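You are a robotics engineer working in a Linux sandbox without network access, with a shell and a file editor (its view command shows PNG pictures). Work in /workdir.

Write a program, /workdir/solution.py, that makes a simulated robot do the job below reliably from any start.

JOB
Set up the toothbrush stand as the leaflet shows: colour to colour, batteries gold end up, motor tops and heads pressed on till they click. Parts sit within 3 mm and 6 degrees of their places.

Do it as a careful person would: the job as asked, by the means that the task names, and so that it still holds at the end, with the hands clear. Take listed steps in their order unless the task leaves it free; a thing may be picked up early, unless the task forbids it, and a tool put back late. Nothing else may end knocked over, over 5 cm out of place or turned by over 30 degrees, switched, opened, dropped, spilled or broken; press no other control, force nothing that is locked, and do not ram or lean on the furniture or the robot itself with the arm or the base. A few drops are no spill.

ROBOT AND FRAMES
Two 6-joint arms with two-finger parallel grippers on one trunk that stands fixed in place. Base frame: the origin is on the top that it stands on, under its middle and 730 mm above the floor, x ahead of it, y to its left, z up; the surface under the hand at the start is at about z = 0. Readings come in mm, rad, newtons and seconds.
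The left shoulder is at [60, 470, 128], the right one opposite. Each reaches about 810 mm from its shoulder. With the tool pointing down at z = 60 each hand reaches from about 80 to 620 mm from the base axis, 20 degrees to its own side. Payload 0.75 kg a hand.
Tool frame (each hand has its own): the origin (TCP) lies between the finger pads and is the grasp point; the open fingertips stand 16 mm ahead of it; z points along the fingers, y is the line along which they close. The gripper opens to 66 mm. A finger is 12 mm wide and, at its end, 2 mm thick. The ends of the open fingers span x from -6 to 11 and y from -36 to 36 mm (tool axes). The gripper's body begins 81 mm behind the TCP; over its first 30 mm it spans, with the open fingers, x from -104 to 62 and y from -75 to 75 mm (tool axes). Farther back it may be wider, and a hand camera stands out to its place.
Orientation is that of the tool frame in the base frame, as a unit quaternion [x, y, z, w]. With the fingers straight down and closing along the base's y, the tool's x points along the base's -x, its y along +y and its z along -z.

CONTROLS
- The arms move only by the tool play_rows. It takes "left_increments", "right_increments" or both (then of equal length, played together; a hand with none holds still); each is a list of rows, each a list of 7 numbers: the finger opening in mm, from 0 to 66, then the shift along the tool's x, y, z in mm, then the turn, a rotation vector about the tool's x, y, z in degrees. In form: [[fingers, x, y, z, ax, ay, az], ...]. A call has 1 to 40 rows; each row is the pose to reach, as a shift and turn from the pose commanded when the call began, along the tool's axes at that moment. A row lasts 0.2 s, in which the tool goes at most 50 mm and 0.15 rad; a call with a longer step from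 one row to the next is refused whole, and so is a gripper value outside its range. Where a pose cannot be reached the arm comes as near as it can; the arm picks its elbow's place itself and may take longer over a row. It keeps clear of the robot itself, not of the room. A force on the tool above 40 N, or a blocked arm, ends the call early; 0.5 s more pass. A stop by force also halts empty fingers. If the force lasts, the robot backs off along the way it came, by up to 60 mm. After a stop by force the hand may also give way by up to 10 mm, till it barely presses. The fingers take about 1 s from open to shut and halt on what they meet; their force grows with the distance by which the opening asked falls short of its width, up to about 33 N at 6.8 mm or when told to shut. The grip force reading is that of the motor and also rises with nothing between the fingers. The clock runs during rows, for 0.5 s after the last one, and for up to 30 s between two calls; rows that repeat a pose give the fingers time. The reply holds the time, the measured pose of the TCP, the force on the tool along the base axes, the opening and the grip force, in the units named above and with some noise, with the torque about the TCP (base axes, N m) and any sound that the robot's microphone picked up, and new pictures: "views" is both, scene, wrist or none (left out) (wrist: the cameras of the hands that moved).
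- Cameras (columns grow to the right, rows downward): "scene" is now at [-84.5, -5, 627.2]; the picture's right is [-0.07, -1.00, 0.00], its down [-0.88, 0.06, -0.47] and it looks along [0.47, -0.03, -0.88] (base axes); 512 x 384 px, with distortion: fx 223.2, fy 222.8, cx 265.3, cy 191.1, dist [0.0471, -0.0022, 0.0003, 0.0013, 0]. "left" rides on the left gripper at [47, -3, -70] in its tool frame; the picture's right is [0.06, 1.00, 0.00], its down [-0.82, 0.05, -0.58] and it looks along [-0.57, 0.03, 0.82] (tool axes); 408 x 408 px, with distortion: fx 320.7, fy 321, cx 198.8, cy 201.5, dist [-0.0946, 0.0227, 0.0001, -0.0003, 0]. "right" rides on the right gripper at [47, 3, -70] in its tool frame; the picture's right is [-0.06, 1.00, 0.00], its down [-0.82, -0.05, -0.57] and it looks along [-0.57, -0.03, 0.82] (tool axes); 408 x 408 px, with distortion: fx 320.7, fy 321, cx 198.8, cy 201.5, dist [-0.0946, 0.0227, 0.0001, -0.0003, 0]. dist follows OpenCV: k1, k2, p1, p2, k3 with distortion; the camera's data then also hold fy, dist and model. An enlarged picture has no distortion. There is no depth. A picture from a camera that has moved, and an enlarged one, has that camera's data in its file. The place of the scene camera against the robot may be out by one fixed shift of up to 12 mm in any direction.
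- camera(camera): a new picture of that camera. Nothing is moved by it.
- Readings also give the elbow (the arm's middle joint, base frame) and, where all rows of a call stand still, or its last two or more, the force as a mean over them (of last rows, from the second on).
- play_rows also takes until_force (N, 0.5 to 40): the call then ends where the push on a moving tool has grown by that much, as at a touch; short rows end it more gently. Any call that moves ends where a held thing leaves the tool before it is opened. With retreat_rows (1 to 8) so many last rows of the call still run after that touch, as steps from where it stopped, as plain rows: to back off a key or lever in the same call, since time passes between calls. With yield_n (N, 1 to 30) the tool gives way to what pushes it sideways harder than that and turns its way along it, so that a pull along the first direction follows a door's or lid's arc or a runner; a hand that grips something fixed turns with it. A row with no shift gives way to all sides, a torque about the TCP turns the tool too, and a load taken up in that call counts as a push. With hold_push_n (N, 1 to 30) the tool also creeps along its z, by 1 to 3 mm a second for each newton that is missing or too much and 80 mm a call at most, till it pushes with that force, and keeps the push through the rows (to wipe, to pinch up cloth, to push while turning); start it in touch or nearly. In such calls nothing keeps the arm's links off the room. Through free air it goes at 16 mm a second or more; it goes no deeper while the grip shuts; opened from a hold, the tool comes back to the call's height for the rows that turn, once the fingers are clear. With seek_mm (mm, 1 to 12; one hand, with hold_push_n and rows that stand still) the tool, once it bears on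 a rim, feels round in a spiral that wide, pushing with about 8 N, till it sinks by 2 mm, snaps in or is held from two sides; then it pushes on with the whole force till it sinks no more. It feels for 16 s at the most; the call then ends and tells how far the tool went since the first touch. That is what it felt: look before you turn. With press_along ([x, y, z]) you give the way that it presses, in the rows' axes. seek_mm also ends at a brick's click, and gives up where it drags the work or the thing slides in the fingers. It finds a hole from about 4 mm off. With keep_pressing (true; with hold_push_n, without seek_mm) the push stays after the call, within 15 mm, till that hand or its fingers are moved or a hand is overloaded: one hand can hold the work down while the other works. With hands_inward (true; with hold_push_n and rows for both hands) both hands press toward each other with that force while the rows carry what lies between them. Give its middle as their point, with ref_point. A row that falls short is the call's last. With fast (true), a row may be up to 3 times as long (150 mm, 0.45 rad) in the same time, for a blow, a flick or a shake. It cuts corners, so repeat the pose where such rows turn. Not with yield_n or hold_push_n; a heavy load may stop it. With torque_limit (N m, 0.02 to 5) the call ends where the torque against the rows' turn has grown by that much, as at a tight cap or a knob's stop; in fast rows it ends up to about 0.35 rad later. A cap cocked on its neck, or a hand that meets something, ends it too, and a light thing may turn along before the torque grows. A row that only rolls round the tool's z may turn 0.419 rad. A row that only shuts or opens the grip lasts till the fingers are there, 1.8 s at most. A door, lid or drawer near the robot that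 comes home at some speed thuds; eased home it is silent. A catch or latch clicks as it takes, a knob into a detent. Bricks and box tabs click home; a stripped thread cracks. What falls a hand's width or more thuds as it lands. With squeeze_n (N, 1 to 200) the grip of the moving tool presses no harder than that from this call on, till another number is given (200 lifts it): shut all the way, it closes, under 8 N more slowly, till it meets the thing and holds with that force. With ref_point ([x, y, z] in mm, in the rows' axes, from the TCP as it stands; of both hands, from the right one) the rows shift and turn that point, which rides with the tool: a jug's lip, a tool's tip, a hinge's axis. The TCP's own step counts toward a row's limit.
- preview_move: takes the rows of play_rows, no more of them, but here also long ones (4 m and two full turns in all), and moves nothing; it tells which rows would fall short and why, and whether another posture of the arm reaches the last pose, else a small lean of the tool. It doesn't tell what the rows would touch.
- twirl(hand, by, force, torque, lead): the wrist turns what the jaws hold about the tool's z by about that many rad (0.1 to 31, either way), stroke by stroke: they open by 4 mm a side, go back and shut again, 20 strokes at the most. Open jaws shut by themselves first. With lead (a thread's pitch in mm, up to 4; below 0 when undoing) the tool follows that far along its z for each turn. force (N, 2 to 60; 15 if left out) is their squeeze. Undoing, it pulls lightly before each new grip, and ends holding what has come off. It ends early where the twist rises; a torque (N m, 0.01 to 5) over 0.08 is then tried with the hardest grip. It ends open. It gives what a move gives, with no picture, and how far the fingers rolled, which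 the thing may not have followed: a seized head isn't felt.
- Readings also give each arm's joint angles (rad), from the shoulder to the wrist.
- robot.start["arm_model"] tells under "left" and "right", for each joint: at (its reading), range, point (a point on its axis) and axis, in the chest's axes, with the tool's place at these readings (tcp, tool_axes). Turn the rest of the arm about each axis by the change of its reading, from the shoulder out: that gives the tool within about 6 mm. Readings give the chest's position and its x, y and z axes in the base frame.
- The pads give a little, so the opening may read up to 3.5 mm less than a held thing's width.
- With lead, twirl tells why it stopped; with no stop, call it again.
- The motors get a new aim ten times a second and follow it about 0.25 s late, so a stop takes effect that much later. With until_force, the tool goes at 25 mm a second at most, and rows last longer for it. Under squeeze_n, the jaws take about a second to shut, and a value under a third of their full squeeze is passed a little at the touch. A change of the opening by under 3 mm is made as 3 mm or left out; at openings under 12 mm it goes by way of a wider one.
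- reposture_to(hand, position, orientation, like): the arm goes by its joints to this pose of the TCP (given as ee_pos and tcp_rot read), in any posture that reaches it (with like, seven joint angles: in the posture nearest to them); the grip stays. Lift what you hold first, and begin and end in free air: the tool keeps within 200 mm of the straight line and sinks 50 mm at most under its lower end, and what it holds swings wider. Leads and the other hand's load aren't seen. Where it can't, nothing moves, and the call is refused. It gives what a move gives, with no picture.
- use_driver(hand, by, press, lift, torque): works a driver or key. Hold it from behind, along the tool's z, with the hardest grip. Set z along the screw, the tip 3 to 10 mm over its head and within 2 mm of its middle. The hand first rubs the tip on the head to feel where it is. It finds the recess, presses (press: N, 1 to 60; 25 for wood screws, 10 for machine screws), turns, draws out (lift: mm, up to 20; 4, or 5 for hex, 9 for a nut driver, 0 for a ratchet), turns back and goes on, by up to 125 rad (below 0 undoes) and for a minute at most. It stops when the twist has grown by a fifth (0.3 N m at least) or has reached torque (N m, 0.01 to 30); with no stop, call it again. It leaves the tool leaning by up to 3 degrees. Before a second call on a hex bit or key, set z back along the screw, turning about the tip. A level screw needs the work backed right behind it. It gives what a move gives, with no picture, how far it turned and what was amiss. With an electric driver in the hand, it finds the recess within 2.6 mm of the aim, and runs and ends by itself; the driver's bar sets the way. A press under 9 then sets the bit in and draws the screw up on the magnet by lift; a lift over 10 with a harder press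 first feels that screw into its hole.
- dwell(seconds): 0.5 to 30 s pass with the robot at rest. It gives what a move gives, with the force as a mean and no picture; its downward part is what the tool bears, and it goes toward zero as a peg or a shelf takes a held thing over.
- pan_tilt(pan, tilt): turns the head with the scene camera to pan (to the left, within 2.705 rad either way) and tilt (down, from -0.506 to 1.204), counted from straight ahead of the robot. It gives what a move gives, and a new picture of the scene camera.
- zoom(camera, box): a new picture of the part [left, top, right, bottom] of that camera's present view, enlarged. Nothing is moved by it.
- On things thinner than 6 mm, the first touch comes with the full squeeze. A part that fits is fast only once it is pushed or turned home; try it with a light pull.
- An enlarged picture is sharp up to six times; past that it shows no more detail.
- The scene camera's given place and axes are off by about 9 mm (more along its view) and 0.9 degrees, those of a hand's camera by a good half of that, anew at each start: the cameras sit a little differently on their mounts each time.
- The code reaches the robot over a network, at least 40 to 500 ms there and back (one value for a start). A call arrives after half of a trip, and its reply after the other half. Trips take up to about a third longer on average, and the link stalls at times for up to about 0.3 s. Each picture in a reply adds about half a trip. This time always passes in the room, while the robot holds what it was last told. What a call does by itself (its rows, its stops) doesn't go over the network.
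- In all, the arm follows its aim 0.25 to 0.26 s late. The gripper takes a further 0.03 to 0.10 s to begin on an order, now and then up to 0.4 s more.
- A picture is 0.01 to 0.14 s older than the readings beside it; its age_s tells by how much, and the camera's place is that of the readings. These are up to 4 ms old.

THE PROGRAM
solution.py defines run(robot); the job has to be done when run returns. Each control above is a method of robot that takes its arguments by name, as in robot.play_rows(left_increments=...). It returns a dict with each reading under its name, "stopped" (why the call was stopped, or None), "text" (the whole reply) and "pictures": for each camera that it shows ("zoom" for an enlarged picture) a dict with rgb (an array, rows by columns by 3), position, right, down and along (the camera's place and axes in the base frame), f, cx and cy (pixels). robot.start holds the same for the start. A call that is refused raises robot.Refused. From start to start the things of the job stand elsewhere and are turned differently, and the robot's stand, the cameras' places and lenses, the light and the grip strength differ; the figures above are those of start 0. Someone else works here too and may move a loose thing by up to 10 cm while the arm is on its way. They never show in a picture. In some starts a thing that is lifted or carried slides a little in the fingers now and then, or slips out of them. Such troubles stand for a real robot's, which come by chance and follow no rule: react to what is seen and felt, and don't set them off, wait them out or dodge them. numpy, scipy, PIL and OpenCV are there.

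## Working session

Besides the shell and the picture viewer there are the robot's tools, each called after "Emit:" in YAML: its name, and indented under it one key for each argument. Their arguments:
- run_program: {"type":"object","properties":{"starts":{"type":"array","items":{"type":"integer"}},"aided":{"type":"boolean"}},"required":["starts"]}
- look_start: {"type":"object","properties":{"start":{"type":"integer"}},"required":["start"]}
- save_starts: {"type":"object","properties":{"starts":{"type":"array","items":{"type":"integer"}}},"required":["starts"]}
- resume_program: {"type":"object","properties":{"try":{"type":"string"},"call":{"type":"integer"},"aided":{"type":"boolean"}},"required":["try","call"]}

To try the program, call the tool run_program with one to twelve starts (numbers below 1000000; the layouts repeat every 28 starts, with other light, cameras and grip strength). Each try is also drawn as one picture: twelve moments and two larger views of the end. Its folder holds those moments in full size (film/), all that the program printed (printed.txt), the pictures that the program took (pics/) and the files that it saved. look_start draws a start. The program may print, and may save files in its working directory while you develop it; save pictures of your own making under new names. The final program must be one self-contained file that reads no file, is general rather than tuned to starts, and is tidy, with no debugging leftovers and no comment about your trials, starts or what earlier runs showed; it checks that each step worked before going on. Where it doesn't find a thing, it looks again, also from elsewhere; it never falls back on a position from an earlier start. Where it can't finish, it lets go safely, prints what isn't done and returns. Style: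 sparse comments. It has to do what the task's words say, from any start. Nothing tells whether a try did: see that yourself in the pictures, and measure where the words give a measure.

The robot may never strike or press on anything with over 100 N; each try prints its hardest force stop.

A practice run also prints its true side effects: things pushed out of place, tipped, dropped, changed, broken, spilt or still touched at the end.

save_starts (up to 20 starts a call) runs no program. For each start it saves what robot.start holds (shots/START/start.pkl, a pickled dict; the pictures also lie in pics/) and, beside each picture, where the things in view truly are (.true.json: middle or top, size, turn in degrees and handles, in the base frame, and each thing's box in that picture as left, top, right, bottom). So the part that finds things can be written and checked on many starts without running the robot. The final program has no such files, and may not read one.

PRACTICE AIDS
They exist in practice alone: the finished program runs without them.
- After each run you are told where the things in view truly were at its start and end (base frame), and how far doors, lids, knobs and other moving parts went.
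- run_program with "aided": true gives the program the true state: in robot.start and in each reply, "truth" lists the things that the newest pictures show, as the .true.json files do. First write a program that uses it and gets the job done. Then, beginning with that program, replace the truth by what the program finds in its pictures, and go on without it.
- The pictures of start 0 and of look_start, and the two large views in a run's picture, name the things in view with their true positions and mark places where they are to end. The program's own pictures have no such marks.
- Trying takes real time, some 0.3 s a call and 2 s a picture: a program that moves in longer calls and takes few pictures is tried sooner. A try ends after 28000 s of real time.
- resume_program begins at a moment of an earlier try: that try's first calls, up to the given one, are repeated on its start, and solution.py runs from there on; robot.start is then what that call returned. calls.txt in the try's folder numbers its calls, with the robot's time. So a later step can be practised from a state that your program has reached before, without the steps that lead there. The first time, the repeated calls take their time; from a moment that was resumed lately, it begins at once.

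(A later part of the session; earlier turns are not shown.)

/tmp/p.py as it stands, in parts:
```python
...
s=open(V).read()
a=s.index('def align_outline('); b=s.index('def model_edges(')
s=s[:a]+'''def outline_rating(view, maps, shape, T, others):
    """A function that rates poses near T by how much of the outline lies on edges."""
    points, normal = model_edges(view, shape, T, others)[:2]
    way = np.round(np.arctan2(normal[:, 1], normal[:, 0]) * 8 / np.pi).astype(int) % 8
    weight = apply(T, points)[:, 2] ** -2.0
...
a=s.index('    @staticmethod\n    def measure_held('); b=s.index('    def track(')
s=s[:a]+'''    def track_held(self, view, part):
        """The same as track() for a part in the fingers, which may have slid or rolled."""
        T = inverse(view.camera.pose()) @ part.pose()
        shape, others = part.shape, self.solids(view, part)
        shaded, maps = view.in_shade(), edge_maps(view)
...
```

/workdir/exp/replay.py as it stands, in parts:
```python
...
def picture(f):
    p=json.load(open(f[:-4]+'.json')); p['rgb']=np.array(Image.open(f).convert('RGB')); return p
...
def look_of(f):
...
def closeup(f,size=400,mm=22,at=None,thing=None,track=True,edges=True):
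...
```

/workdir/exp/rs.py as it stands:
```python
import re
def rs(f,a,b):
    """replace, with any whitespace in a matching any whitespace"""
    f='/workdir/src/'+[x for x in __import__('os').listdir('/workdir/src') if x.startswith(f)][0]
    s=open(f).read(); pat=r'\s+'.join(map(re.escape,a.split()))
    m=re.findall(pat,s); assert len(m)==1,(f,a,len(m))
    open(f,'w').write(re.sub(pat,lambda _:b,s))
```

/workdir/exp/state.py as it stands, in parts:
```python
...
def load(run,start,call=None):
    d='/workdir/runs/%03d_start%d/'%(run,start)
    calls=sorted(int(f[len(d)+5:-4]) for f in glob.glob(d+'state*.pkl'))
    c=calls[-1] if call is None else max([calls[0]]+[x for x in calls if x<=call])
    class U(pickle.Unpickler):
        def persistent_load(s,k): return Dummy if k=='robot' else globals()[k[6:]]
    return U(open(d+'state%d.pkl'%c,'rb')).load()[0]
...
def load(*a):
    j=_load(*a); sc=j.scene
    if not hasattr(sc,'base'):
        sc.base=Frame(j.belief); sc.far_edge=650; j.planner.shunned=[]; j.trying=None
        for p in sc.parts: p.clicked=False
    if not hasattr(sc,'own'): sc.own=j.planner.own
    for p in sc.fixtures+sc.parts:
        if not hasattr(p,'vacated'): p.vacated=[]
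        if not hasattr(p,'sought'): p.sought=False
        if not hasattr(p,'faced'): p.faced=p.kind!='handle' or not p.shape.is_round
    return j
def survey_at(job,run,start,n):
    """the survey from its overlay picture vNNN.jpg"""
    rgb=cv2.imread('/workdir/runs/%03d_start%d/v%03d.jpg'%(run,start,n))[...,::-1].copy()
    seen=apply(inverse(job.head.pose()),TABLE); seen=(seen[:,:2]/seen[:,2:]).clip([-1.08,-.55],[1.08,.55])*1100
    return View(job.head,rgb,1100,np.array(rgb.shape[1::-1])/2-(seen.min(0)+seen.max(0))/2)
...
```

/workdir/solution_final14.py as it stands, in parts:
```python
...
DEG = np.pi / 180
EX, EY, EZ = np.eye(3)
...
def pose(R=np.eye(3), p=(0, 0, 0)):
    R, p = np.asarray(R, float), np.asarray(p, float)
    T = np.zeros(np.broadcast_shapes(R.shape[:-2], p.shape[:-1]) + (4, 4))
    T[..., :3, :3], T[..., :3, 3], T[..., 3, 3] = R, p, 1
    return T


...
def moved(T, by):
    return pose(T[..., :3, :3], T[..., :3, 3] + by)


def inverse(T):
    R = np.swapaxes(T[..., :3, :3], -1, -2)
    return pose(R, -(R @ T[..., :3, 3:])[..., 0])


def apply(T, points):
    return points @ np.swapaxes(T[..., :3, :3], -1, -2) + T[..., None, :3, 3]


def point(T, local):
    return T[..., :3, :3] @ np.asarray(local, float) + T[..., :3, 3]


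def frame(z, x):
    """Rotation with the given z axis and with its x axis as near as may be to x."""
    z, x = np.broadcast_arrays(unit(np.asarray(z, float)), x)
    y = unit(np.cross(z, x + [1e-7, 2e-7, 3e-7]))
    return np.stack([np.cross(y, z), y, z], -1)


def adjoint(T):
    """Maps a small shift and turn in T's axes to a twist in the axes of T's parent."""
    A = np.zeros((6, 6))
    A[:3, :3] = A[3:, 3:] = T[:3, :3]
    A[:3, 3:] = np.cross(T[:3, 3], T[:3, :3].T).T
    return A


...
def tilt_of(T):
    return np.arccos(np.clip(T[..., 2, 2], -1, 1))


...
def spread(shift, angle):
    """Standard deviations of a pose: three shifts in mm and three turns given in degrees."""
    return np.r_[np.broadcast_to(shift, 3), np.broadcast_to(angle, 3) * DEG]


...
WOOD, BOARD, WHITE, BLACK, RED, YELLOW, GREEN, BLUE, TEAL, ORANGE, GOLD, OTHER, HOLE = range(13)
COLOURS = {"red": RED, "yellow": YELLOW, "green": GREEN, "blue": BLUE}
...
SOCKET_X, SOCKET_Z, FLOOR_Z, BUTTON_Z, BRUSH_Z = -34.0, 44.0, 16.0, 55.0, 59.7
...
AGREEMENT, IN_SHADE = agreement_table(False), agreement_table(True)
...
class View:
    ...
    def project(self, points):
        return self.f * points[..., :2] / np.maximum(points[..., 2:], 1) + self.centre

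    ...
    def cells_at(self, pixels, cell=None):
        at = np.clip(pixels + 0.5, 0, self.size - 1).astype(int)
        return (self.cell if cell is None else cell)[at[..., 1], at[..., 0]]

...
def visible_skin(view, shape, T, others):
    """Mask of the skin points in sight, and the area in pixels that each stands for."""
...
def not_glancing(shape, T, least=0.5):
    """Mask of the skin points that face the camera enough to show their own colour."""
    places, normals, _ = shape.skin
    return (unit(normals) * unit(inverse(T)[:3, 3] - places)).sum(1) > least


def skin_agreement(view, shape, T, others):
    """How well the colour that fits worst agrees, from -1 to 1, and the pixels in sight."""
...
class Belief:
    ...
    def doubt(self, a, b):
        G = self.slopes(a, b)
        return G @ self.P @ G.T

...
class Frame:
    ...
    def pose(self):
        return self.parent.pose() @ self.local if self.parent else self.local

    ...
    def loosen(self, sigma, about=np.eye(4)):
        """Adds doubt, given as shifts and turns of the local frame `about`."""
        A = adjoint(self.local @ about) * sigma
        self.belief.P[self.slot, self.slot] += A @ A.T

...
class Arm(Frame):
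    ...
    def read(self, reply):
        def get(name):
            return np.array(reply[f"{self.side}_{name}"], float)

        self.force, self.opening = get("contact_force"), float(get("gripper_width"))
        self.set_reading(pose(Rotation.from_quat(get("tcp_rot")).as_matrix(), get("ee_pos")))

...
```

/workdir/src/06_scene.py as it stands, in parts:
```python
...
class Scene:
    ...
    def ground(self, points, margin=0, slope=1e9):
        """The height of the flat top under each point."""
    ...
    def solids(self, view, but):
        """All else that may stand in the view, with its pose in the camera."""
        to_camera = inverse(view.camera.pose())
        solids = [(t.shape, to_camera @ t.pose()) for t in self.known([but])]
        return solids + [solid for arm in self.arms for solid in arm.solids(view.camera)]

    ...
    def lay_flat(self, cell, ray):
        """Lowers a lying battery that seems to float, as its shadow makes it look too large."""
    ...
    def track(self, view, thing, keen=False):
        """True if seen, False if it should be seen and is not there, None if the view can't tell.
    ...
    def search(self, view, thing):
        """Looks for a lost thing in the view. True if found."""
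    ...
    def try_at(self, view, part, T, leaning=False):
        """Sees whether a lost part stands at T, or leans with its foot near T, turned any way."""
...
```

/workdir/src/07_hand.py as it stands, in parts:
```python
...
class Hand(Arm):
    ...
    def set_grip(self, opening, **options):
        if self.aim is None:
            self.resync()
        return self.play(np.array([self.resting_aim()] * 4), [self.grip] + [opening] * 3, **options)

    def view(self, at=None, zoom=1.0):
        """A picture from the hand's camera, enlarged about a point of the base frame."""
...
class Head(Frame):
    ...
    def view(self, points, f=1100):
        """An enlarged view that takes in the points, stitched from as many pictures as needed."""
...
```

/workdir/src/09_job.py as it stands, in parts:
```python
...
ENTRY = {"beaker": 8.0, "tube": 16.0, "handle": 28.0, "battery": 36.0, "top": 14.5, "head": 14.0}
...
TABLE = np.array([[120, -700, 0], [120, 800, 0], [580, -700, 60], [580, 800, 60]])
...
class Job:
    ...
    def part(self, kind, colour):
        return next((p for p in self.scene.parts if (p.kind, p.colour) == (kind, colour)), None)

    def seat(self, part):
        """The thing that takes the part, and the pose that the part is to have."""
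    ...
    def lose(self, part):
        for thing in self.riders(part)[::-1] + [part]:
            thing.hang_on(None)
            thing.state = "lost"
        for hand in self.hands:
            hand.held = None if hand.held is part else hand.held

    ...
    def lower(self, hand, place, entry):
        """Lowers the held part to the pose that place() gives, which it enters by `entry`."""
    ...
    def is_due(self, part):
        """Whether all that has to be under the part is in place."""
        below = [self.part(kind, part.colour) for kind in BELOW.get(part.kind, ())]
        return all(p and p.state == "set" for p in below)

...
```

```bash
cd /workdir && cat > /tmp/ed.py <<'EOF'
exec(open('exp/rs.py').read())
rs('06', '''self.keep_above_ground(thing, ray)
            if thing.kind == "battery" and abs(tilt_of(thing.pose()) - np.pi / 2) < 20 * DEG:
                self.lay_flat(thing, ray)''',
'''self.keep_above_ground(view, thing)
            if thing.kind == "battery" and abs(tilt_of(thing.pose()) - np.pi / 2) < 20 * DEG:
                self.lay_flat(view, thing)''')
rs('06', '''ray = pose(frame(inverse(T)[:3, 3] - shape.middle, EX), shape.middle)
        slack = adjoint(ray) * spread(0.1 + far * np.array([4e-4, 4e-4, 0.3 / shape.radius]),
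                                      0.1 + 10 / shape.radius)''',
'''slack = adjoint(thing.sight(inverse(T))) * spread(
            0.1 + far * np.array([4e-4, 4e-4, 0.3 / shape.radius]), 0.1 + 10 / shape.radius)''')
rs('06', '''def keep_above_ground(self, part, ray):
        """Lifts a part that seems sunk into its ground, mostly along the line of sight `ray`."""''',
'''def keep_above_ground(self, view, part):
        """Lifts a part that seems sunk into its ground, mostly along the line of sight."""''')
rs('06', '''part.loosen(spread([0, 0, -gaps.min()], 0), ray)''',
'''part.loosen(spread([0, 0, -gaps.min()], 0), part.sight(inverse(T) @ view.camera.pose()))''')
rs('06', '''def lay_flat(self, cell, ray):''', '''def lay_flat(self, view, cell):''')
rs('06', '''if 1.5 < gaps.max() < 14 and self.ground(apply(T, ends), -6).max() <= floor:
            cell.loosen(spread([0, 0, gaps.max()], [15, 15, 0]), ray)''',
'''if 1.5 < gaps.max() < 20 and self.ground(apply(T, ends), -6).max() <= floor:
            sight = cell.sight(inverse(T) @ view.camera.pose())
            cell.loosen(spread([0, 0, 2 * gaps.max()], [0, 15, 0]), sight)''')
rs('06', '''def distance(self, points):
        local = apply(inverse(self.pose()), points)''',
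'''def sight(self, camera):
        """The frame at its middle with z toward a camera, both in its own frame."""
        return pose(frame(camera[:3, 3] - self.shape.middle, EZ), self.shape.middle)

    def distance(self, points):
        local = apply(inverse(self.pose()), points)''')
EOF
python3 /tmp/ed.py; cat > /tmp/t.py <<'EOF'
exec(open('exp/state.py').read())
keep=Scene.lay_flat; kag=Scene.keep_above_ground
def show(tag,sc,t):
    T=t.pose(); e=apply(T,np.array([[0,0,0],[0,0,50.]])); P=sc.belief.doubt(sc.base,t); print('   ',tag,e[0],e[1],'ground',sc.ground(e,0), 'sd',np.sqrt(np.diag(P))/spread(1,1))
def lf(s,v,c):
    show('pre lay',s,c); keep(s,v,c); show('post lay',s,c)
Scene.lay_flat=lf
ims=[]
for f in ['053_start218/l078','053_start218/l079','053_start218/l080','052_start134/l084','051_start22/l064','051_start106/l078']:
    sc,v,t=look_of('runs/%s.pkl'%f); print(f); show('before',sc,t)
    print(sc.track(v,t,True))
    ims.append(closeup('runs/%s.pkl'%f,mm=40))
cv2.imwrite('/tmp/a.png',np.vstack([np.hstack(ims[:3]),np.hstack(ims[3:])]))
EOF
python3 /tmp/t.py
```

```text
053_start218/l078
    before [202.44 445.58   6.72] [201.19 495.57   6.82] ground [0. 0.] sd [4.32 1.58 2.64 1.06 1.28 2.28]
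    pre lay [204.64 443.02   9.28] [202.64 492.93   6.99] ground [0. 0.] sd [0.76 0.71 0.54 0.68 0.76 1.64]
    post lay [203.76 443.68   7.05] [202.64 493.67   7.03] ground [0. 0.] sd [0.79 0.73 0.5  1.22 1.32 1.64]
True
    pre lay [204.64 443.02   9.28] [202.64 492.93   6.99] ground [0. 0.] sd [0.76 0.71 0.54 0.68 0.76 1.64]
    post lay [203.76 443.68   7.05] [202.64 493.67   7.03] ground [0. 0.] sd [0.79 0.73 0.5  1.22 1.32 1.64]
053_start218/l079
    before [202.65 444.94   7.14] [200.81 494.91   7.12] ground [0. 0.] sd [ 4.03  2.22  2.7   3.52  6.93 13.07]
    pre lay [205.18 440.75  21.09] [202.76 490.25  14.47] ground [8. 0.] sd [ 0.86  1.19  0.84  0.68  0.6  11.51]
    post lay [202.47 446.08   7.05] [201.25 496.06   7.01] ground [0. 0.] sd [ 2.32  1.74  0.48  1.63  1.65 11.4 ]
True
    pre lay [205.18 440.75  21.09] [202.76 490.25  14.47] ground [8. 0.] sd [ 0.86  1.19  0.84  0.68  0.6  11.51]
    post lay [202.47 446.08   7.05] [201.25 496.06   7.01] ground [0. 0.] sd [ 2.32  1.74  0.48  1.63  1.65 11.4 ]
053_start218/l080
    before [204.99 440.78  21.52] [202.51 490.26  14.76] ground [8. 0.] sd [ 2.23  1.55  1.79  0.76  0.65 11.63]
    pre lay [207.6  444.28  19.37] [204.68 493.9   13.97] ground [0. 0.] sd [1.17 0.56 0.35 0.44 0.56 9.56]
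    post lay [201.45 446.04   7.05] [201.19 496.04   7.  ] ground [0. 0.] sd [1.35 2.1  0.39 1.32 1.76 9.48]
True
    pre lay [207.6  444.28  19.37] [204.68 493.9   13.97] ground [0. 0.] sd [1.17 0.56 0.35 0.44 0.56 9.56]
    post lay [201.45 446.04   7.05] [201.19 496.04   7.  ] ground [0. 0.] sd [1.35 2.1  0.39 1.32 1.76 9.48]
052_start134/l084
    before [203.71 445.56  20.06] [199.08 494.7   12.07] ground [0. 0.] sd [1.23 0.87 0.97 0.4  0.48 1.16]
    pre lay [203.42 445.78  20.1 ] [198.82 494.92  12.1 ] ground [0. 0.] sd [0.73 0.48 0.37 0.31 0.38 1.14]
    post lay [199.39 448.27   7.06] [197.15 498.22   7.03] ground [0. 0.] sd [0.85 0.58 0.36 0.94 1.46 1.13]
True
    pre lay [203.42 445.78  20.1 ] [198.82 494.92  12.1 ] ground [0. 0.] sd [0.73 0.48 0.37 0.31 0.38 1.14]
    post lay [199.39 448.27   7.06] [197.15 498.22   7.03] ground [0. 0.] sd [0.85 0.58 0.36 0.94 1.46 1.13]
051_start22/l064
    before [200.94 447.31  17.89] [197.36 496.96  13.16] ground [0. 0.] sd [1.12 1.61 1.09 0.39 0.5  1.14]
    pre lay [201.26 447.54  17.65] [197.58 497.2   13.13] ground [0. 0.] sd [0.8  0.41 0.2  0.31 0.36 1.11]
    post lay [196.03 448.35   7.04] [194.54 498.33   6.99] ground [0. 0.] sd [0.99 0.55 0.33 0.84 1.63 1.11]
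True
    pre lay [201.26 447.54  17.65] [197.58 497.2   13.13] ground [0. 0.] sd [0.8  0.41 0.2  0.31 0.36 1.11]
    post lay [196.03 448.35   7.04] [194.54 498.33   6.99] ground [0. 0.] sd [0.99 0.55 0.33 0.84 1.63 1.11]
051_start106/l078
    before [197.65 448.3    6.87] [197.34 498.24   9.25] ground [0. 0.] sd [1.44 1.22 1.04 0.58 0.58 1.17]
    pre lay [197.9  447.93   6.77] [197.48 497.88   9.  ] ground [0. 0.] sd [0.5  0.53 0.27 0.39 0.39 1.14]
    post lay [197.93 448.2    7.02] [197.14 498.19   7.04] ground [0. 0.] sd [0.7  0.75 0.3  1.23 1.14 1.14]
True
    pre lay [197.9  447.93   6.77] [197.48 497.88   9.  ] ground [0. 0.] sd [0.5  0.53 0.27 0.39 0.39 1.14]
    post lay [197.93 448.2    7.02] [197.14 498.19   7.04] ground [0. 0.] sd [0.7  0.75 0.3  1.23 1.14 1.14]
```

View /tmp/a.png

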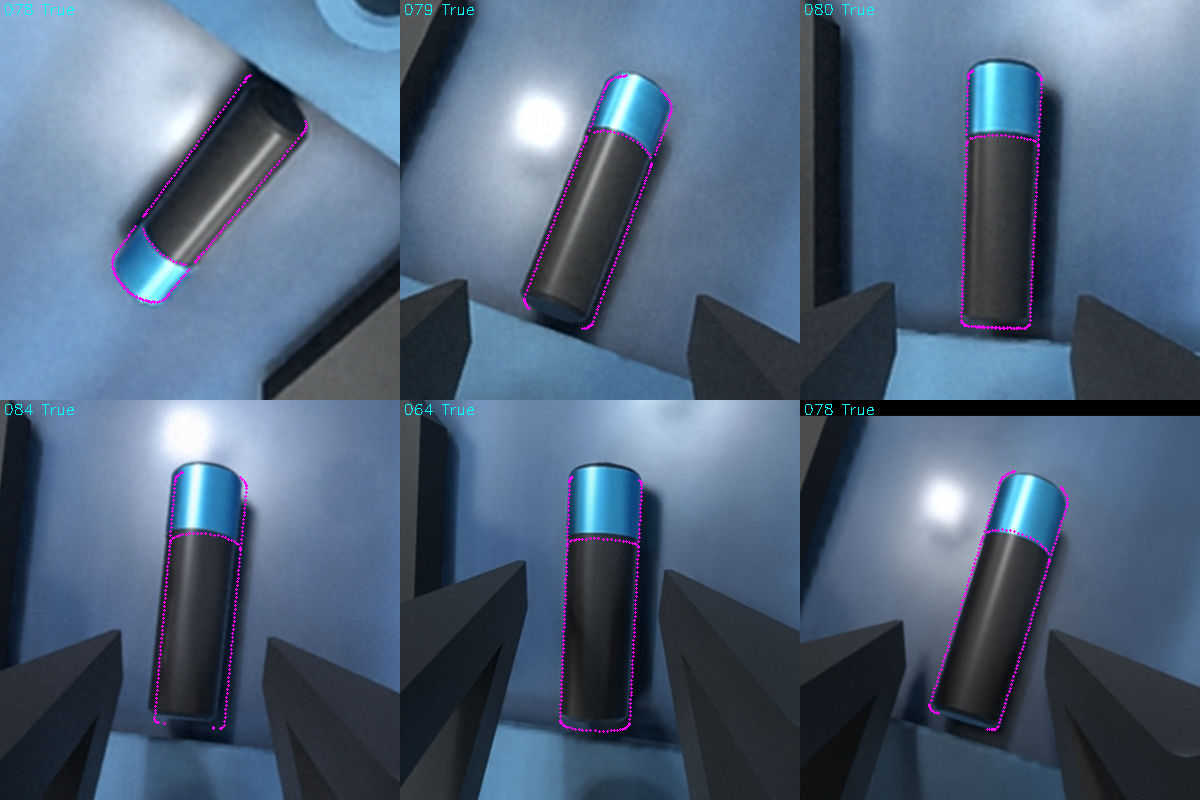

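```bash
cd /workdir && grep -n "def visible_skin" -A22 src/03_vision.py; grep -n "def skin_agreement" -A14 src/03_vision.py; grep -n "def not_glancing" -A8 src/03_vision.py; grep -n "def battery_shape" -A8 src/02_shapes.py; sed -n 1,75p src/03_vision.py
```

```text
135:def visible_skin(view, shape, T, others):
136-    """Mask of the skin points in sight, and the area in pixels that each stands for."""
137-    places, normals, _ = shape.skin
138-    seen = apply(T, places)
139-    area = -((normals @ T[:3, :3].T) * seen).sum(1) * view.f ** 2 / np.maximum(seen[:, 2], 15) ** 3
140-    mask = area > 0
141-    mask[mask] = in_sight(view, seen[mask], [(shape, T)] + others)
142-    return mask, area
143-
144-
145-def skin_scores(view, shape, poses, mask=slice(None), cell=None):
146-    """For each pose: the pixels that have the model's colours, less those that have others."""
147-    places, normals, colours = (v[mask] for v in shape.skin)
148-    seen = apply(poses, places)
149-    facing = inverse(poses)[:, :3, 3] @ normals.T - (places * normals).sum(1)
150-    area = np.maximum(facing, 0) * view.f ** 2 / np.maximum(seen[..., 2], 15) ** 3
151-    return (view.agreement[view.cells_at(view.project(seen), cell), colours] * area).sum(1)
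152-
153-
154-def not_glancing(shape, T, least=0.5):
155-    """Mask of the skin points that face the camera enough to show their own colour."""
156-    places, normals, _ = shape.skin
157-    return (unit(normals) * unit(inverse(T)[:3, 3] - places)).sum(1) > least
160:def skin_agreement(view, shape, T, others):
161-    """How well the colour that fits worst agrees, from -1 to 1, and the pixels in sight."""
162-    mask, area = visible_skin(view, shape, T, others)
163-    mask &= shape.skin[2] != OTHER
164-    pixels = area[mask].sum()
165-    mask &= not_glancing(shape, T)
166-    places, colours, area = shape.skin[0][mask], shape.skin[2][mask], area[mask]
167-    agree = view.agreement[view.cells_at(view.project(apply(T, places))), colours]
168-    means = [np.average(agree[colours == c], weights=area[colours == c]) for c in set(colours)
169-             if area[colours == c].sum() > 0.12 * area.sum() and (colours == c).sum() > 5]
170-    return min(means, default=0.15), pixels
171-
172-
173-def nudged(T, steps):
174-    return T @ pose(turn(steps[..., 3:]), steps[..., :3])
154:def not_glancing(shape, T, least=0.5):
155-    """Mask of the skin points that face the camera enough to show their own colour."""
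156-    places, normals, _ = shape.skin
157-    return (unit(normals) * unit(inverse(T)[:3, 3] - places)).sum(1) > least
158-
159-
160-def skin_agreement(view, shape, T, others):
161-    """How well the colour that fits worst agrees, from -1 to 1, and the pixels in sight."""
162-    mask, area = visible_skin(view, shape, T, others)
145:def battery_shape():
146-    return Shape(lathe([(0, 6.4, BLACK), (0.6, 7, BLACK), (36, 7.1, GOLD),
147-                        (48.3, 7.2, BLACK), (49, 6.5)])
148-                 + lathe([(49, 2.7, OTHER), (50.3, 2.7)]) + [patch(0, 5, OTHER)],
149-                 [post(0, 50, 7)], True)
150-
151-
152-def top_shape(colour):
153-    body = lathe([(0, 12.5, colour), (0.8, 13.2, colour), (28.8, 13.2, WHITE), (38.3, 11.2, WHITE),
# Pictures. A colour is described by log(R/G), log(G/B) and the log of its brightness.

TINTS = [  # class, share of a usual picture, mean, standard deviations, their correlation
    (WOOD, 0.35, (0.30, 0.33, 4.60), (0.06, 0.07, 0.30), 0.6),
    (BOARD, 0.15, (0.23, 0.40, 4.75), (0.04, 0.08, 0.25), 0.5),
    (WHITE, 0.15, (0.06, 0.08, 5.00), (0.045, 0.06, 0.35), 0.6),
    (BLACK, 0.10, (0.10, 0.12, 3.50), (0.10, 0.11, 0.35), 0.7),
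    (RED, 0.02, (0.92, 0.14, 4.25), (0.18, 0.09, 0.35), 0.3),
    (YELLOW, 0.02, (0.22, 1.12, 4.55), (0.05, 0.25, 0.35), 0.3),
    (GREEN, 0.02, (-0.43, 0.45, 4.45), (0.14, 0.10, 0.38), -0.2),
    (BLUE, 0.02, (-0.36, -0.39, 4.35), (0.12, 0.13, 0.38), 0.7),
    (TEAL, 0.02, (-0.92, -0.03, 4.40), (0.30, 0.07, 0.35), 0.4),
    (ORANGE, 0.02, (0.72, 1.20, 4.10), (0.09, 0.28, 0.40), 0.5),
    (GOLD, 0.01, (0.47, 1.20, 4.05), (0.08, 0.30, 0.30), 0.5),
    (OTHER, 0.12, (0.15, 0.30, 4.30), (0.60, 0.70, 0.80), 0.0)]
SHARE, TINT, TINT_SPREAD, TINT_TIE = (np.array(v) for v in list(zip(*TINTS))[1:])
TINT_WEIGHT = np.linalg.inv([np.outer(s, s) * [[1, r, 0], [r, 1, 0], [0, 0, 1]]
                             for s, r in zip(TINT_SPREAD, TINT_TIE)])
CELL_LOW, CELL_SIZE, CELLS = np.array([-1.8, -1.1, 2.0]), np.array([0.03, 0.04, 0.2]), (120, 90, 20)


def class_chances(tints):
    off = tints[:, None] - TINT
    far = np.einsum("nki,kij,nkj->nk", off, TINT_WEIGHT, off, optimize=True)
    chance = SHARE * np.sqrt(np.linalg.det(TINT_WEIGHT)) * (1 + far / 12) ** -7.5
    return chance / chance.sum(1, keepdims=True)


def agreement_table(shade):
    """For each cell of colour space and each class: from -1 (not it) to 1 (it).

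    A blank row follows, and then the cells again for pixels that can only speak against a class.
    """
    tints = CELL_LOW + (np.indices(CELLS).reshape(3, -1).T + 0.5) * CELL_SIZE
    chances = np.vstack([class_chances(some) for some in np.array_split(tints, 20)])
    odds = np.log(np.float32(chances / np.maximum(SHARE, 0.08)) + 1e-9)
    odds[:, OTHER] = 0
    table = np.vstack([np.clip(odds / 1.5, -1, 1), np.zeros(len(TINT))])
    for colour, alike in ((GOLD, YELLOW), (YELLOW, GOLD), (ORANGE, GOLD)):
        table[:-1, colour] = np.maximum(table[:-1, colour], np.clip(odds[:, alike] / 1.5, -1, 0.4))
    table = np.c_[table, np.maximum(table[:, ORANGE], table[:, BLACK])]
    if shade:  # under the hand, white and blue may look as dark as black
        table[:, [WHITE, BLUE]] = np.maximum(table[:, [WHITE, BLUE]], table[:, [BLACK]])
    sheen = np.minimum(table[:-1, WHITE], np.interp(tints[:, 2], [4.4, 4.8], [0.8, 0]))
    table[:-1, BLACK] = np.maximum(table[:-1, BLACK], sheen)
    table[:-1, GOLD] = np.maximum(table[:-1, GOLD], np.interp(tints[:, 2], [5.0, 5.3], [-1, 0]))
    return np.vstack([table, np.minimum(table, 0)]).astype(np.float32)


AGREEMENT, IN_SHADE = agreement_table(False), agreement_table(True)
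BLANK = int(np.prod(CELLS))


class View:
    """A picture without distortion, seen from the frame `camera`."""

    def __init__(self, camera, rgb, f, centre):
        self.camera, self.f, self.centre = camera, f, np.array(centre, float)
        self.size, self.agreement = np.array(rgb.shape[1::-1]), AGREEMENT
        self.rgb = np.sqrt(rgb.astype(np.float32) + 8)
        logs = np.log(cv2.GaussianBlur(rgb, (3, 3), 0.7).astype(np.float32) + 8)
        tints = logs @ np.float32([[1, 0, 1 / 3], [-1, 1, 1 / 3], [0, -1, 1 / 3]])
        filled = rgb.any(2)
        step = max(1, filled.sum() // 3000)
        tints -= self.colour_cast(tints[filled][::step])
        cell = ((tints - np.float32(CELL_LOW)) / np.float32(CELL_SIZE)).astype(np.int32)
        self.cell = np.int32(np.ravel_multi_index(tuple(cell.transpose(2, 0, 1)), CELLS, "clip"))
        self.cell[~filled] = BLANK
        self.cell[[0, -1]] = self.cell[:, [0, -1]] = BLANK

    @staticmethod
    def colour_cast(tints):
        cast = np.zeros(3)
        for _ in range(5):
            chance = class_chances(tints - cast)
```

```bash
cd /workdir && cat > /tmp/t.py <<'EOF'
exec(open('exp/state.py').read())
import os
def gold(sc,v,t):
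    T=inverse(v.camera.pose())@t.pose(); sh=t.shape
    mask,area=visible_skin(v,sh,T,sc.solids(v,t))
    mask&=(sh.skin[2]==GOLD)&not_glancing(sh,T,0.3)
    a=AGREEMENT[v.cells_at(v.project(apply(T,sh.skin[0][mask])))]
    return mask.sum(), area[mask].sum(), (a[:,GOLD]>0).mean() if mask.any() else np.nan, (np.maximum(a[:,GOLD],a[:,ORANGE])>0).mean() if mask.any() else np.nan
res=[]
for d in sorted(glob.glob('runs/053_start*')+glob.glob('runs/052_start*')):
    for f in sorted(glob.glob(d+'/l*.pkl')):
        n=int(f[-7:-4])
        if not 45<n<135: continue
        dd=pickle.load(open(f,'rb'))
        if not any(s[0]=='set' for s in dd['things'][-4:]) : continue
        sc,v,t=look_of(f)
        for k,c in enumerate(sc.parts[-4:]):
            if c.state in('set','loose') and c.pose()[2,3]>45:
                g=gold(sc,v,c)
                if g[0]>=8: res.append((f[5:],k,c.state,*g))
pickle.dump(res,open('/tmp/gold.pkl','wb'))
res.sort(key=lambda r:r[5])
print(len(res))
for r in res[:40]: print(r[0],r[1],r[2],r[3],'%d %.2f %.2f'%r[4:])
print(np.percentile([r[5] for r in res],[5,10,25,50]))
EOF
time python3 /tmp/t.py
```

```text
Traceback (most recent call last):
  File "/tmp/t.py", line 12, in <module>
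    n=int(f[-7:-4])
ValueError: invalid literal for int() with base 10: 'log'

real	0m4.829s
user	0m4.847s
sys	0m0.168s
```

```bash
cd /workdir && sed -i "s#/l\*.pkl#/l[0-9]*.pkl#" /tmp/t.py && time python3 /tmp/t.py
```

```text
168
052_start134/l066.pkl 1 set 19 117 0.00 0.00
052_start52/l111.pkl 0 set 8 76 0.00 0.00
052_start77/l107.pkl 2 set 14 21 0.00 0.00
052_start78/l065.pkl 0 set 15 161 0.00 0.00
052_start78/l080.pkl 2 set 9 105 0.00 0.00
053_start218/l082.pkl 0 loose 45 796 0.00 0.00
053_start218/l083.pkl 0 loose 43 2423 0.00 0.00
053_start218/l088.pkl 0 loose 11 297 0.00 0.00
053_start218/l089.pkl 0 loose 11 484 0.00 0.00
053_start56/l104.pkl 0 set 10 109 0.00 0.00
053_start56/l106.pkl 0 set 8 82 0.00 0.00
053_start93/l103.pkl 3 set 8 69 0.00 0.00
052_start134/l107.pkl 3 set 48 1134 0.02 0.02
053_start218/l070.pkl 1 set 19 230 0.05 0.05
052_start52/l103.pkl 1 set 16 147 0.06 0.06
052_start78/l064.pkl 0 set 16 324 0.06 0.06
053_start132/l112.pkl 2 set 26 211 0.08 0.08
053_start132/l123.pkl 3 set 25 199 0.08 0.08
053_start93/l097.pkl 1 set 12 273 0.08 0.08
053_start99/l119.pkl 1 set 17 384 0.12 0.12
052_start78/l079.pkl 2 set 15 310 0.13 0.13
053_start56/l106.pkl 1 set 15 117 0.13 0.13
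052_start162/l113.pkl 1 set 52 632 0.13 0.13
052_start134/l095.pkl 2 set 21 27 0.14 0.14
052_start134/l107.pkl 1 set 47 747 0.15 0.15
052_start162/l113.pkl 3 set 47 1018 0.15 0.15
053_start132/l100.pkl 3 set 20 231 0.15 0.15
053_start93/l115.pkl 3 set 23 83 0.26 0.26
052_start134/l097.pkl 2 set 15 49 0.27 0.27
053_start99/l110.pkl 1 set 51 640 0.27 0.27
053_start132/l099.pkl 3 set 21 453 0.29 0.29
052_start52/l105.pkl 1 set 24 554 0.29 0.29
052_start79/l130.pkl 1 set 51 130 0.29 0.29
053_start99/l110.pkl 3 set 47 1009 0.30 0.30
052_start134/l125.pkl 2 set 34 274 0.32 0.32
053_start218/l096.pkl 2 set 49 911 0.33 0.33
052_start79/l130.pkl 3 set 50 154 0.34 0.34
053_start93/l119.pkl 0 set 35 200 0.34 0.34
052_start134/l068.pkl 1 set 26 207 0.35 0.35
053_start132/l115.pkl 2 set 26 269 0.35 0.35
[0.   0.08 0.36 0.57]
real	0m39.768s
user	0m39.627s
sys	0m0.460s
```

```bash
cd /workdir && ls runs/053_start218/pics | sed -n '1,6p;95,125p' | tr '\n' ' '; sed -n 238,260p runs/053_start218/calls.txt | cut -c1-120; ls runs/053_start218/state* | tr '\n' ' ' | sed 's#runs/053_start218/##g'
```

```text
000_left.json 000_left.png 000_right.json 000_right.png 000_scene.json 000_scene.png 110_zoom.json 110_zoom.png 111_zoom.json 111_zoom.png 113_zoom.json 113_zoom.png 115_zoom.json 115_zoom.png 119_zoom.json 119_zoom.png 121_zoom.json 121_zoom.png 124_zoom.json 124_zoom.png 126_zoom.json 126_zoom.png 132_zoom.json 132_zoom.png 134_zoom.json 134_zoom.png 135_zoom.json 135_zoom.png 136_zoom.json 136_zoom.png 139_zoom.json 139_zoom.png 141_zoom.json 141_zoom.png 144_zoom.json 144_zoom.png 147_zoom.json 238 449.0 s zoom
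239 449.6 s zoom
240 453.2 s play_rows
241 453.6 s zoom
242 456.6 s play_rows
243 461.6 s play_rows
244 461.9 s zoom
245 462.5 s zoom
246 463.1 s zoom
247 463.9 s zoom
248 464.5 s zoom
249 465.0 s zoom
250 465.6 s zoom
251 466.2 s zoom
252 466.8 s zoom
253 467.4 s zoom
254 468.0 s zoom
255 468.5 s zoom
256 469.1 s zoom
257 469.8 s zoom
258 470.4 s zoom
259 481.3 s play_rows
260 481.6 s zoom
state107.pkl state127.pkl state147.pkl state171.pkl state191.pkl state213.pkl state233.pkl state258.pkl state280.pkl state313.pkl state33.pkl state337.pkl state362.pkl state385.pkl state408.pkl state432.pkl state453.pkl state483.pkl state509.pkl state536.pkl state552.pkl state56.pkl state582.pkl state604.pkl state632.pkl state646.pkl state666.pkl state693.pkl state709.pkl state761.pkl state775.pkl state789.pkl state84.pkl 
```

```bash
cd /workdir && cat >> exp/state.py <<'EOF'
def raw_survey(job,run,start,last):
    """the survey whose last zoom is call `last`"""
    d='/workdir/runs/%03d_start%d'%(run,start)
    class R:
        z=iter(['%s/pics/%03d_zoom.png'%(d,n) for n in range(last-14,last+1)])
        def zoom(s,**k): return {'pictures':{'zoom':picture(next(s.z))}}
    job.head.robot=R(); return job.head.view(TABLE)
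EOF
cat > /tmp/t.py <<'EOF'
exec(open('exp/state.py').read())
def gold(sc,v,t):
    T=inverse(v.camera.pose())@t.pose(); sh=t.shape
    mask,area=visible_skin(v,sh,T,sc.solids(v,t))
    mask&=(sh.skin[2]==GOLD)&not_glancing(sh,T,0.3)
    a=AGREEMENT[v.cells_at(v.project(apply(T,sh.skin[0][mask])))]
    return mask.sum(), int(area[mask].sum()), round((a[:,GOLD]>0).mean(),2) if mask.any() else np.nan
ims=[]
for run,start,c in ((53,218,258),(53,218,280),(53,218,313),(52,134,290),(53,190,262),(51,22,None),(51,78,None),(52,78,None),(49,50,None)):
    if c is None:
        import re
        L=open('runs/%03d_start%d/dbg.txt'%(run,start)).read()
        cs=[int(x) for x in re.findall(r'(\d+) survey [^\n]*\n\d+ ===== battery',L)]
        if not cs: continue
        c=cs[-1]
    job=load(run,start,c); sc=job.scene
    try: v=raw_survey(job,run,start,c)
    except Exception as e: print(run,start,c,e); continue
    print(run,start,c,[(t.state,t.colour,gold(sc,v,t)) for t in sc.parts[-4:] if t.pose()[2,3]>45])
    u=v.project(point(inverse(v.camera.pose())@sc.stand.pose(),(SOCKET_X,0,90))).astype(int)
    ims.append(np.uint8(v.rgb[u[1]-60:u[1]+70,u[0]-190:u[0]+190]**2-8)[...,::-1])
cv2.imwrite('/tmp/a.png',cv2.resize(np.vstack(ims[:6]),None,fx=1.5,fy=1.5))
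EOF
time python3 /tmp/t.py
```

```text
53 218 258 [Errno 2] No such file or directory: '/workdir/runs/053_start218/pics/245_zoom.json'
53 218 280 [Errno 2] No such file or directory: '/workdir/runs/053_start218/pics/267_zoom.json'
53 218 313 [Errno 2] No such file or directory: '/workdir/runs/053_start218/pics/299_zoom.json'
52 134 290 [Errno 2] No such file or directory: '/workdir/runs/052_start134/pics/276_zoom.json'
53 190 262 [Errno 2] No such file or directory: '/workdir/runs/053_start190/pics/248_zoom.json'
51 22 228 [Errno 2] No such file or directory: '/workdir/runs/051_start22/pics/215_zoom.json'
51 78 684 [Errno 2] No such file or directory: '/workdir/runs/051_start78/pics/677_zoom.json'
52 78 242 [Errno 2] No such file or directory: '/workdir/runs/052_start78/pics/229_zoom.json'
49 50 236 [Errno 2] No such file or directory: '/workdir/runs/049_start50/pics/222_zoom.json'Traceback (most recent call last):
  File "/tmp/t.py", line 22, in <module>
    cv2.imwrite('/tmp/a.png',cv2.resize(np.vstack(ims[:6]),None,fx=1.5,fy=1.5))
                                        ~~~~~~~~~^^^^^^^^^
    return _nx.concatenate(arrs, 0, dtype=dtype, casting=casting)
           ~~~~~~~~~~~~~~~^^^^^^^^^^^^^^^^^^^^^^^^^^^^^^^^^^^^^^^
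ValueError: need at least one array to concatenate

real	0m1.066s
user	0m1.189s
sys	0m0.203s
```

View /tmp/a.png

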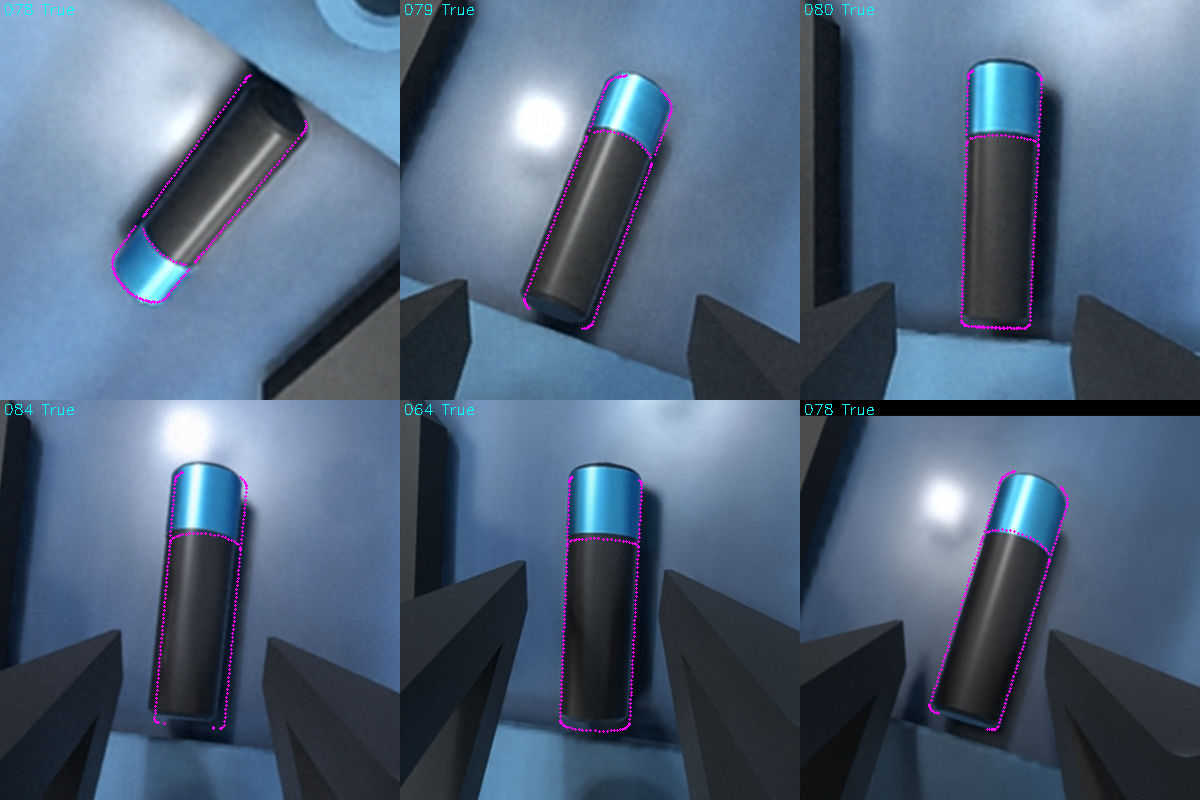

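```bash
cd /workdir && python3 - <<'EOF'
s=open('/tmp/t.py').read()
s=s.replace("    try: v=raw_survey(job,run,start,c)","    import re\n    n=int(re.search(r'\\n%d survey (\\d+)'%c,open('runs/%03d_start%d/dbg.txt'%(run,start)).read()).group(1))\n    try: v=survey_at(job,run,start,n)")
open('/tmp/t.py','w').write(s)
EOF
python3 /tmp/t.py
```

```text
53 218 258 [('loose', 'blue', (np.int64(33), 166, np.float64(0.0))), ('set', 'red', (np.int64(38), 220, np.float64(0.13))), ('set', 'yellow', (np.int64(39), 215, np.float64(0.05))), ('set', 'green', (np.int64(39), 210, np.float64(0.0)))]
53 218 280 [('loose', 'blue', (np.int64(31), 154, np.float64(0.0))), ('set', 'red', (np.int64(38), 219, np.float64(0.53))), ('set', 'yellow', (np.int64(39), 214, np.float64(0.49))), ('set', 'green', (np.int64(39), 209, np.float64(0.49)))]
53 218 313 [('set', 'blue', (np.int64(30), 143, np.float64(0.0))), ('set', 'red', (np.int64(38), 218, np.float64(0.5))), ('set', 'yellow', (np.int64(39), 213, np.float64(0.38))), ('set', 'green', (np.int64(39), 208, np.float64(0.46)))]
52 134 290 [('set', 'red', (np.int64(38), 202, np.float64(0.55))), ('set', 'green', (np.int64(38), 190, np.float64(0.42))), ('set', 'yellow', (np.int64(43), 211, np.float64(0.4)))]
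53 190 262 [('set', 'red', (np.int64(41), 222, np.float64(0.51))), ('set', 'green', (np.int64(38), 201, np.float64(0.42))), ('set', 'yellow', (np.int64(38), 205, np.float64(0.45)))]
51 22 228 [('set', 'red', (np.int64(41), 212, np.float64(0.63)))]
51 78 684 [('set', 'green', (np.int64(38), 194, np.float64(0.34))), ('set', 'yellow', (np.int64(42), 213, np.float64(0.48))), ('set', 'red', (np.int64(43), 223, np.float64(0.4)))]
52 78 242 [('set', 'red', (np.int64(43), 223, np.float64(0.44))), ('set', 'yellow', (np.int64(39), 202, np.float64(0.46)))]
49 50 236 [('set', 'red', (np.int64(43), 232, np.float64(0.56))), ('set', 'yellow', (np.int64(39), 206, np.float64(0.56)))]
```

View /tmp/a.png

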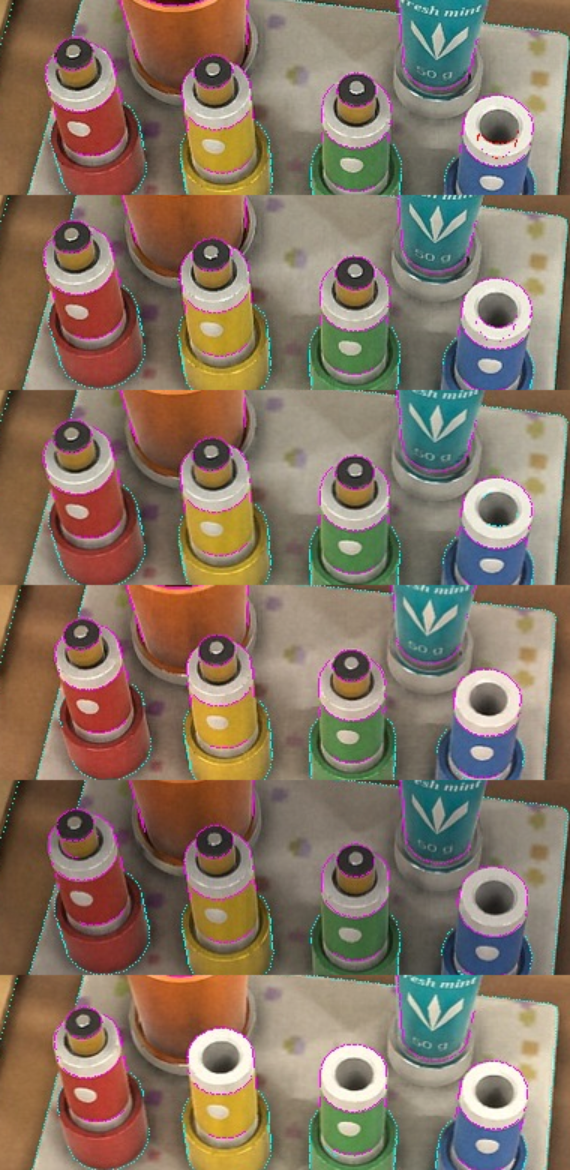

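```bash
cd /workdir && sed -i 's/round((a\[:,GOLD\]>0).mean(),2)/float(round((a[:,[GOLD,BOARD,WOOD,ORANGE]].max(1)>0).mean(),2))/; s/return mask.sum(), int/return int(mask.sum()), int/' /tmp/t.py && python3 /tmp/t.py; cat > /tmp/t2.py <<'EOF'
exec(open('exp/state.py').read())
def gold(sc,v,t):
    T=inverse(v.camera.pose())@t.pose(); sh=t.shape
    mask,area=visible_skin(v,sh,T,sc.solids(v,t))
    mask&=(sh.skin[2]==GOLD)&not_glancing(sh,T,0.3)
    a=AGREEMENT[v.cells_at(v.project(apply(T,sh.skin[0][mask])))]
    return mask.sum(), area[mask].sum(), (a[:,[GOLD,BOARD,WOOD,ORANGE]].max(1)>0).mean()
res=[]
for f,k,*_ in pickle.load(open('/tmp/gold.pkl','rb')):
    sc,v,t=look_of('runs/'+f); c=sc.parts[-4:][k]; res.append((f,k,c.state,*gold(sc,v,c)))
res.sort(key=lambda r:r[5])
for r in res[:24]: print(r[0],r[1],r[2],r[3],'%d %.2f'%r[4:])
print(np.percentile([r[5] for r in res],[5,10,25,50]))
EOF
python3 /tmp/t2.py
```

```text
53 218 258 [('loose', 'blue', (33, 166, 0.06)), ('set', 'red', (38, 220, 0.26)), ('set', 'yellow', (39, 215, 0.18)), ('set', 'green', (39, 210, 0.18))]
53 218 280 [('loose', 'blue', (31, 154, 0.0)), ('set', 'red', (38, 219, 0.95)), ('set', 'yellow', (39, 214, 0.95)), ('set', 'green', (39, 209, 0.95))]
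53 218 313 [('set', 'blue', (30, 143, 0.0)), ('set', 'red', (38, 218, 0.71)), ('set', 'yellow', (39, 213, 0.67)), ('set', 'green', (39, 208, 0.67))]
52 134 290 [('set', 'red', (38, 202, 0.87)), ('set', 'green', (38, 190, 0.89)), ('set', 'yellow', (43, 211, 0.88))]
53 190 262 [('set', 'red', (41, 222, 0.76)), ('set', 'green', (38, 201, 0.79)), ('set', 'yellow', (38, 205, 0.82))]
51 22 228 [('set', 'red', (41, 212, 0.83))]
51 78 684 [('set', 'green', (38, 194, 0.74)), ('set', 'yellow', (42, 213, 0.83)), ('set', 'red', (43, 223, 0.81))]
52 78 242 [('set', 'red', (43, 223, 0.79)), ('set', 'yellow', (39, 202, 0.82))]
49 50 236 [('set', 'red', (43, 232, 0.84)), ('set', 'yellow', (39, 206, 0.79))]
053_start218/l088.pkl 0 loose 11 297 0.00
053_start218/l089.pkl 0 loose 11 484 0.00
052_start134/l107.pkl 3 set 48 1134 0.10
052_start134/l107.pkl 1 set 47 747 0.17
052_start162/l113.pkl 1 set 52 632 0.17
052_start162/l113.pkl 3 set 47 1018 0.23
053_start132/l123.pkl 3 set 25 199 0.24
053_start218/l083.pkl 0 loose 43 2423 0.30
053_start99/l119.pkl 1 set 17 384 0.35
053_start218/l096.pkl 2 set 49 911 0.39
053_start99/l110.pkl 3 set 47 1009 0.40
053_start218/l082.pkl 0 loose 45 796 0.42
053_start99/l110.pkl 1 set 51 640 0.43
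053_start218/l096.pkl 1 set 52 635 0.46
052_start77/l107.pkl 2 set 14 21 0.50
052_start78/l107.pkl 2 set 46 1119 0.50
052_start79/l130.pkl 3 set 50 154 0.56
053_start132/l123.pkl 1 set 51 524 0.57
052_start162/l116.pkl 1 set 48 411 0.58
052_start79/l129.pkl 3 set 48 341 0.62
052_start79/l130.pkl 1 set 51 130 0.63
053_start218/l098.pkl 1 set 51 481 0.63
052_start78/l107.pkl 0 set 49 765 0.63
052_start79/l129.pkl 2 set 41 434 0.63
[0.37 0.57 0.81 1.  ]
```

```bash
cd /workdir && cat > /tmp/ed.py <<'EOF'
exec(open('exp/rs.py').read())
rs('06', '''self.clicked = self.sought = False''', '''self.clicked = self.sought = self.offered = False''')
rs('06', '''good = fit and fit[2] > 0.65 and skin_agreement(view, shape, fit[0], others)[0] > 0.3
            return''', '''good = fit and fit[2] > 0.65 and skin_agreement(view, shape, fit[0], others)[0] > 0.3 \\
                and (part.kind != "battery" or shows_gold(view, shape, fit[0], others))
            return''')
rs('06', '''def borne_out(view, shape, fit, others):''',
'''def shows_gold(view, shape, T, others):
    """Whether a battery's gold end is there to see, which tells it from a handle's dark bore."""
    mask, _ = visible_skin(view, shape, T, others)
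    mask &= (shape.skin[2] == GOLD) & not_glancing(shape, T, 0.3)
    agree = AGREEMENT[view.cells_at(view.project(apply(T, shape.skin[0][mask])))]
    return mask.sum() > 20 and (agree[:, [GOLD, BOARD, WOOD, ORANGE]].max(1) > 0).mean() > 0.5


def borne_out(view, shape, fit, others):''')
rs('09', '''"""Looks for a lost thing on the table; one that has been in a hand, also in its seat."""
        scene, last, handled = self.scene, thing.pose(), thing.turns and self.is_due(thing)''',
'''"""Looks for a lost thing on the table; one that was brought to its seat, also there."""
        scene, last, handled = self.scene, thing.pose(), thing.offered and self.is_due(thing)''')
rs('09', '''part = hand.held
        self.lower(hand, lambda: self.seat(part)[1] @ turned, ENTRY[part.kind])''',
'''part = hand.held
        part.offered = True
        self.lower(hand, lambda: self.seat(part)[1] @ turned, ENTRY[part.kind])''')
rs('09', '''if not max(width - 5, 1) < hand.opening < width + 2.5:
            hand.set_grip(opening)''',
'''if not max(width - 5, 1) < hand.opening < width + 2.5:
            if hand.opening < 2 and not part.parent:
                self.lose(part)
            hand.set_grip(opening)''')
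EOF
python3 /tmp/ed.py; sed -i "s/        if not hasattr(p,'sought'): p.sought=False/        if not hasattr(p,'sought'): p.sought=False\n        if not hasattr(p,'offered'): p.offered=False/" exp/state.py
cat > /tmp/t3.py <<'EOF'
exec(open('exp/state.py').read())
import re
for run,start,c in ((53,218,258),(53,218,280),(53,218,313),(52,134,290),(53,190,262),(51,22,228),(52,78,242)):
    n=int(re.search(r'\n%d survey (\d+)'%c,open('runs/%03d_start%d/dbg.txt'%(run,start)).read()).group(1))
    out=[]
    for colour in COLOURS:
        job=load(run,start,233 if (start,c)==(218,258) else c); sc=job.scene; v=survey_at(job,run,start,n)
        cell=next((t for t in sc.parts[-4:] if t.colour==colour and t.pose()[2,3]>45),None)
        real=bool(cell) and not(start==218 and colour=='blue')
        cell=cell or next(t for t in sc.parts[-4:] if t.state!='set'); cell.colour=colour
        r=[]
        for h,lean in((0,False),(31,True)):
            job.lose(cell); r.append(sc.try_at(v,cell,moved(job.seat(cell)[1],EZ*h),lean))
        out.append((colour,real,r))
    print(run,start,c,out)
EOF
python3 /tmp/t3.py
```

```text
53 218 258 [('red', True, [False, False]), ('yellow', True, [False, False]), ('green', True, [True, False]), ('blue', False, [False, False])]
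53 218 280 [('red', True, [False, False]), ('yellow', True, [True, False]), ('green', True, [False, False]), ('blue', False, [False, False])]
53 218 313 [('red', True, [False, False]), ('yellow', True, [False, False]), ('green', True, [False, False]), ('blue', False, [False, False])]
52 134 290 [('red', True, [False, False]), ('yellow', True, [False, False]), ('green', True, [False, False]), ('blue', False, [False, False])]
53 190 262 [('red', True, [False, False]), ('yellow', True, [False, False]), ('green', True, [False, False]), ('blue', False, [False, False])]
51 22 228 [('red', True, [False, False]), ('yellow', False, [False, False]), ('green', False, [False, False]), ('blue', False, [False, False])]
52 78 242 [('red', True, [False, False]), ('yellow', True, [False, False]), ('green', False, [False, False]), ('blue', False, [False, False])]
```

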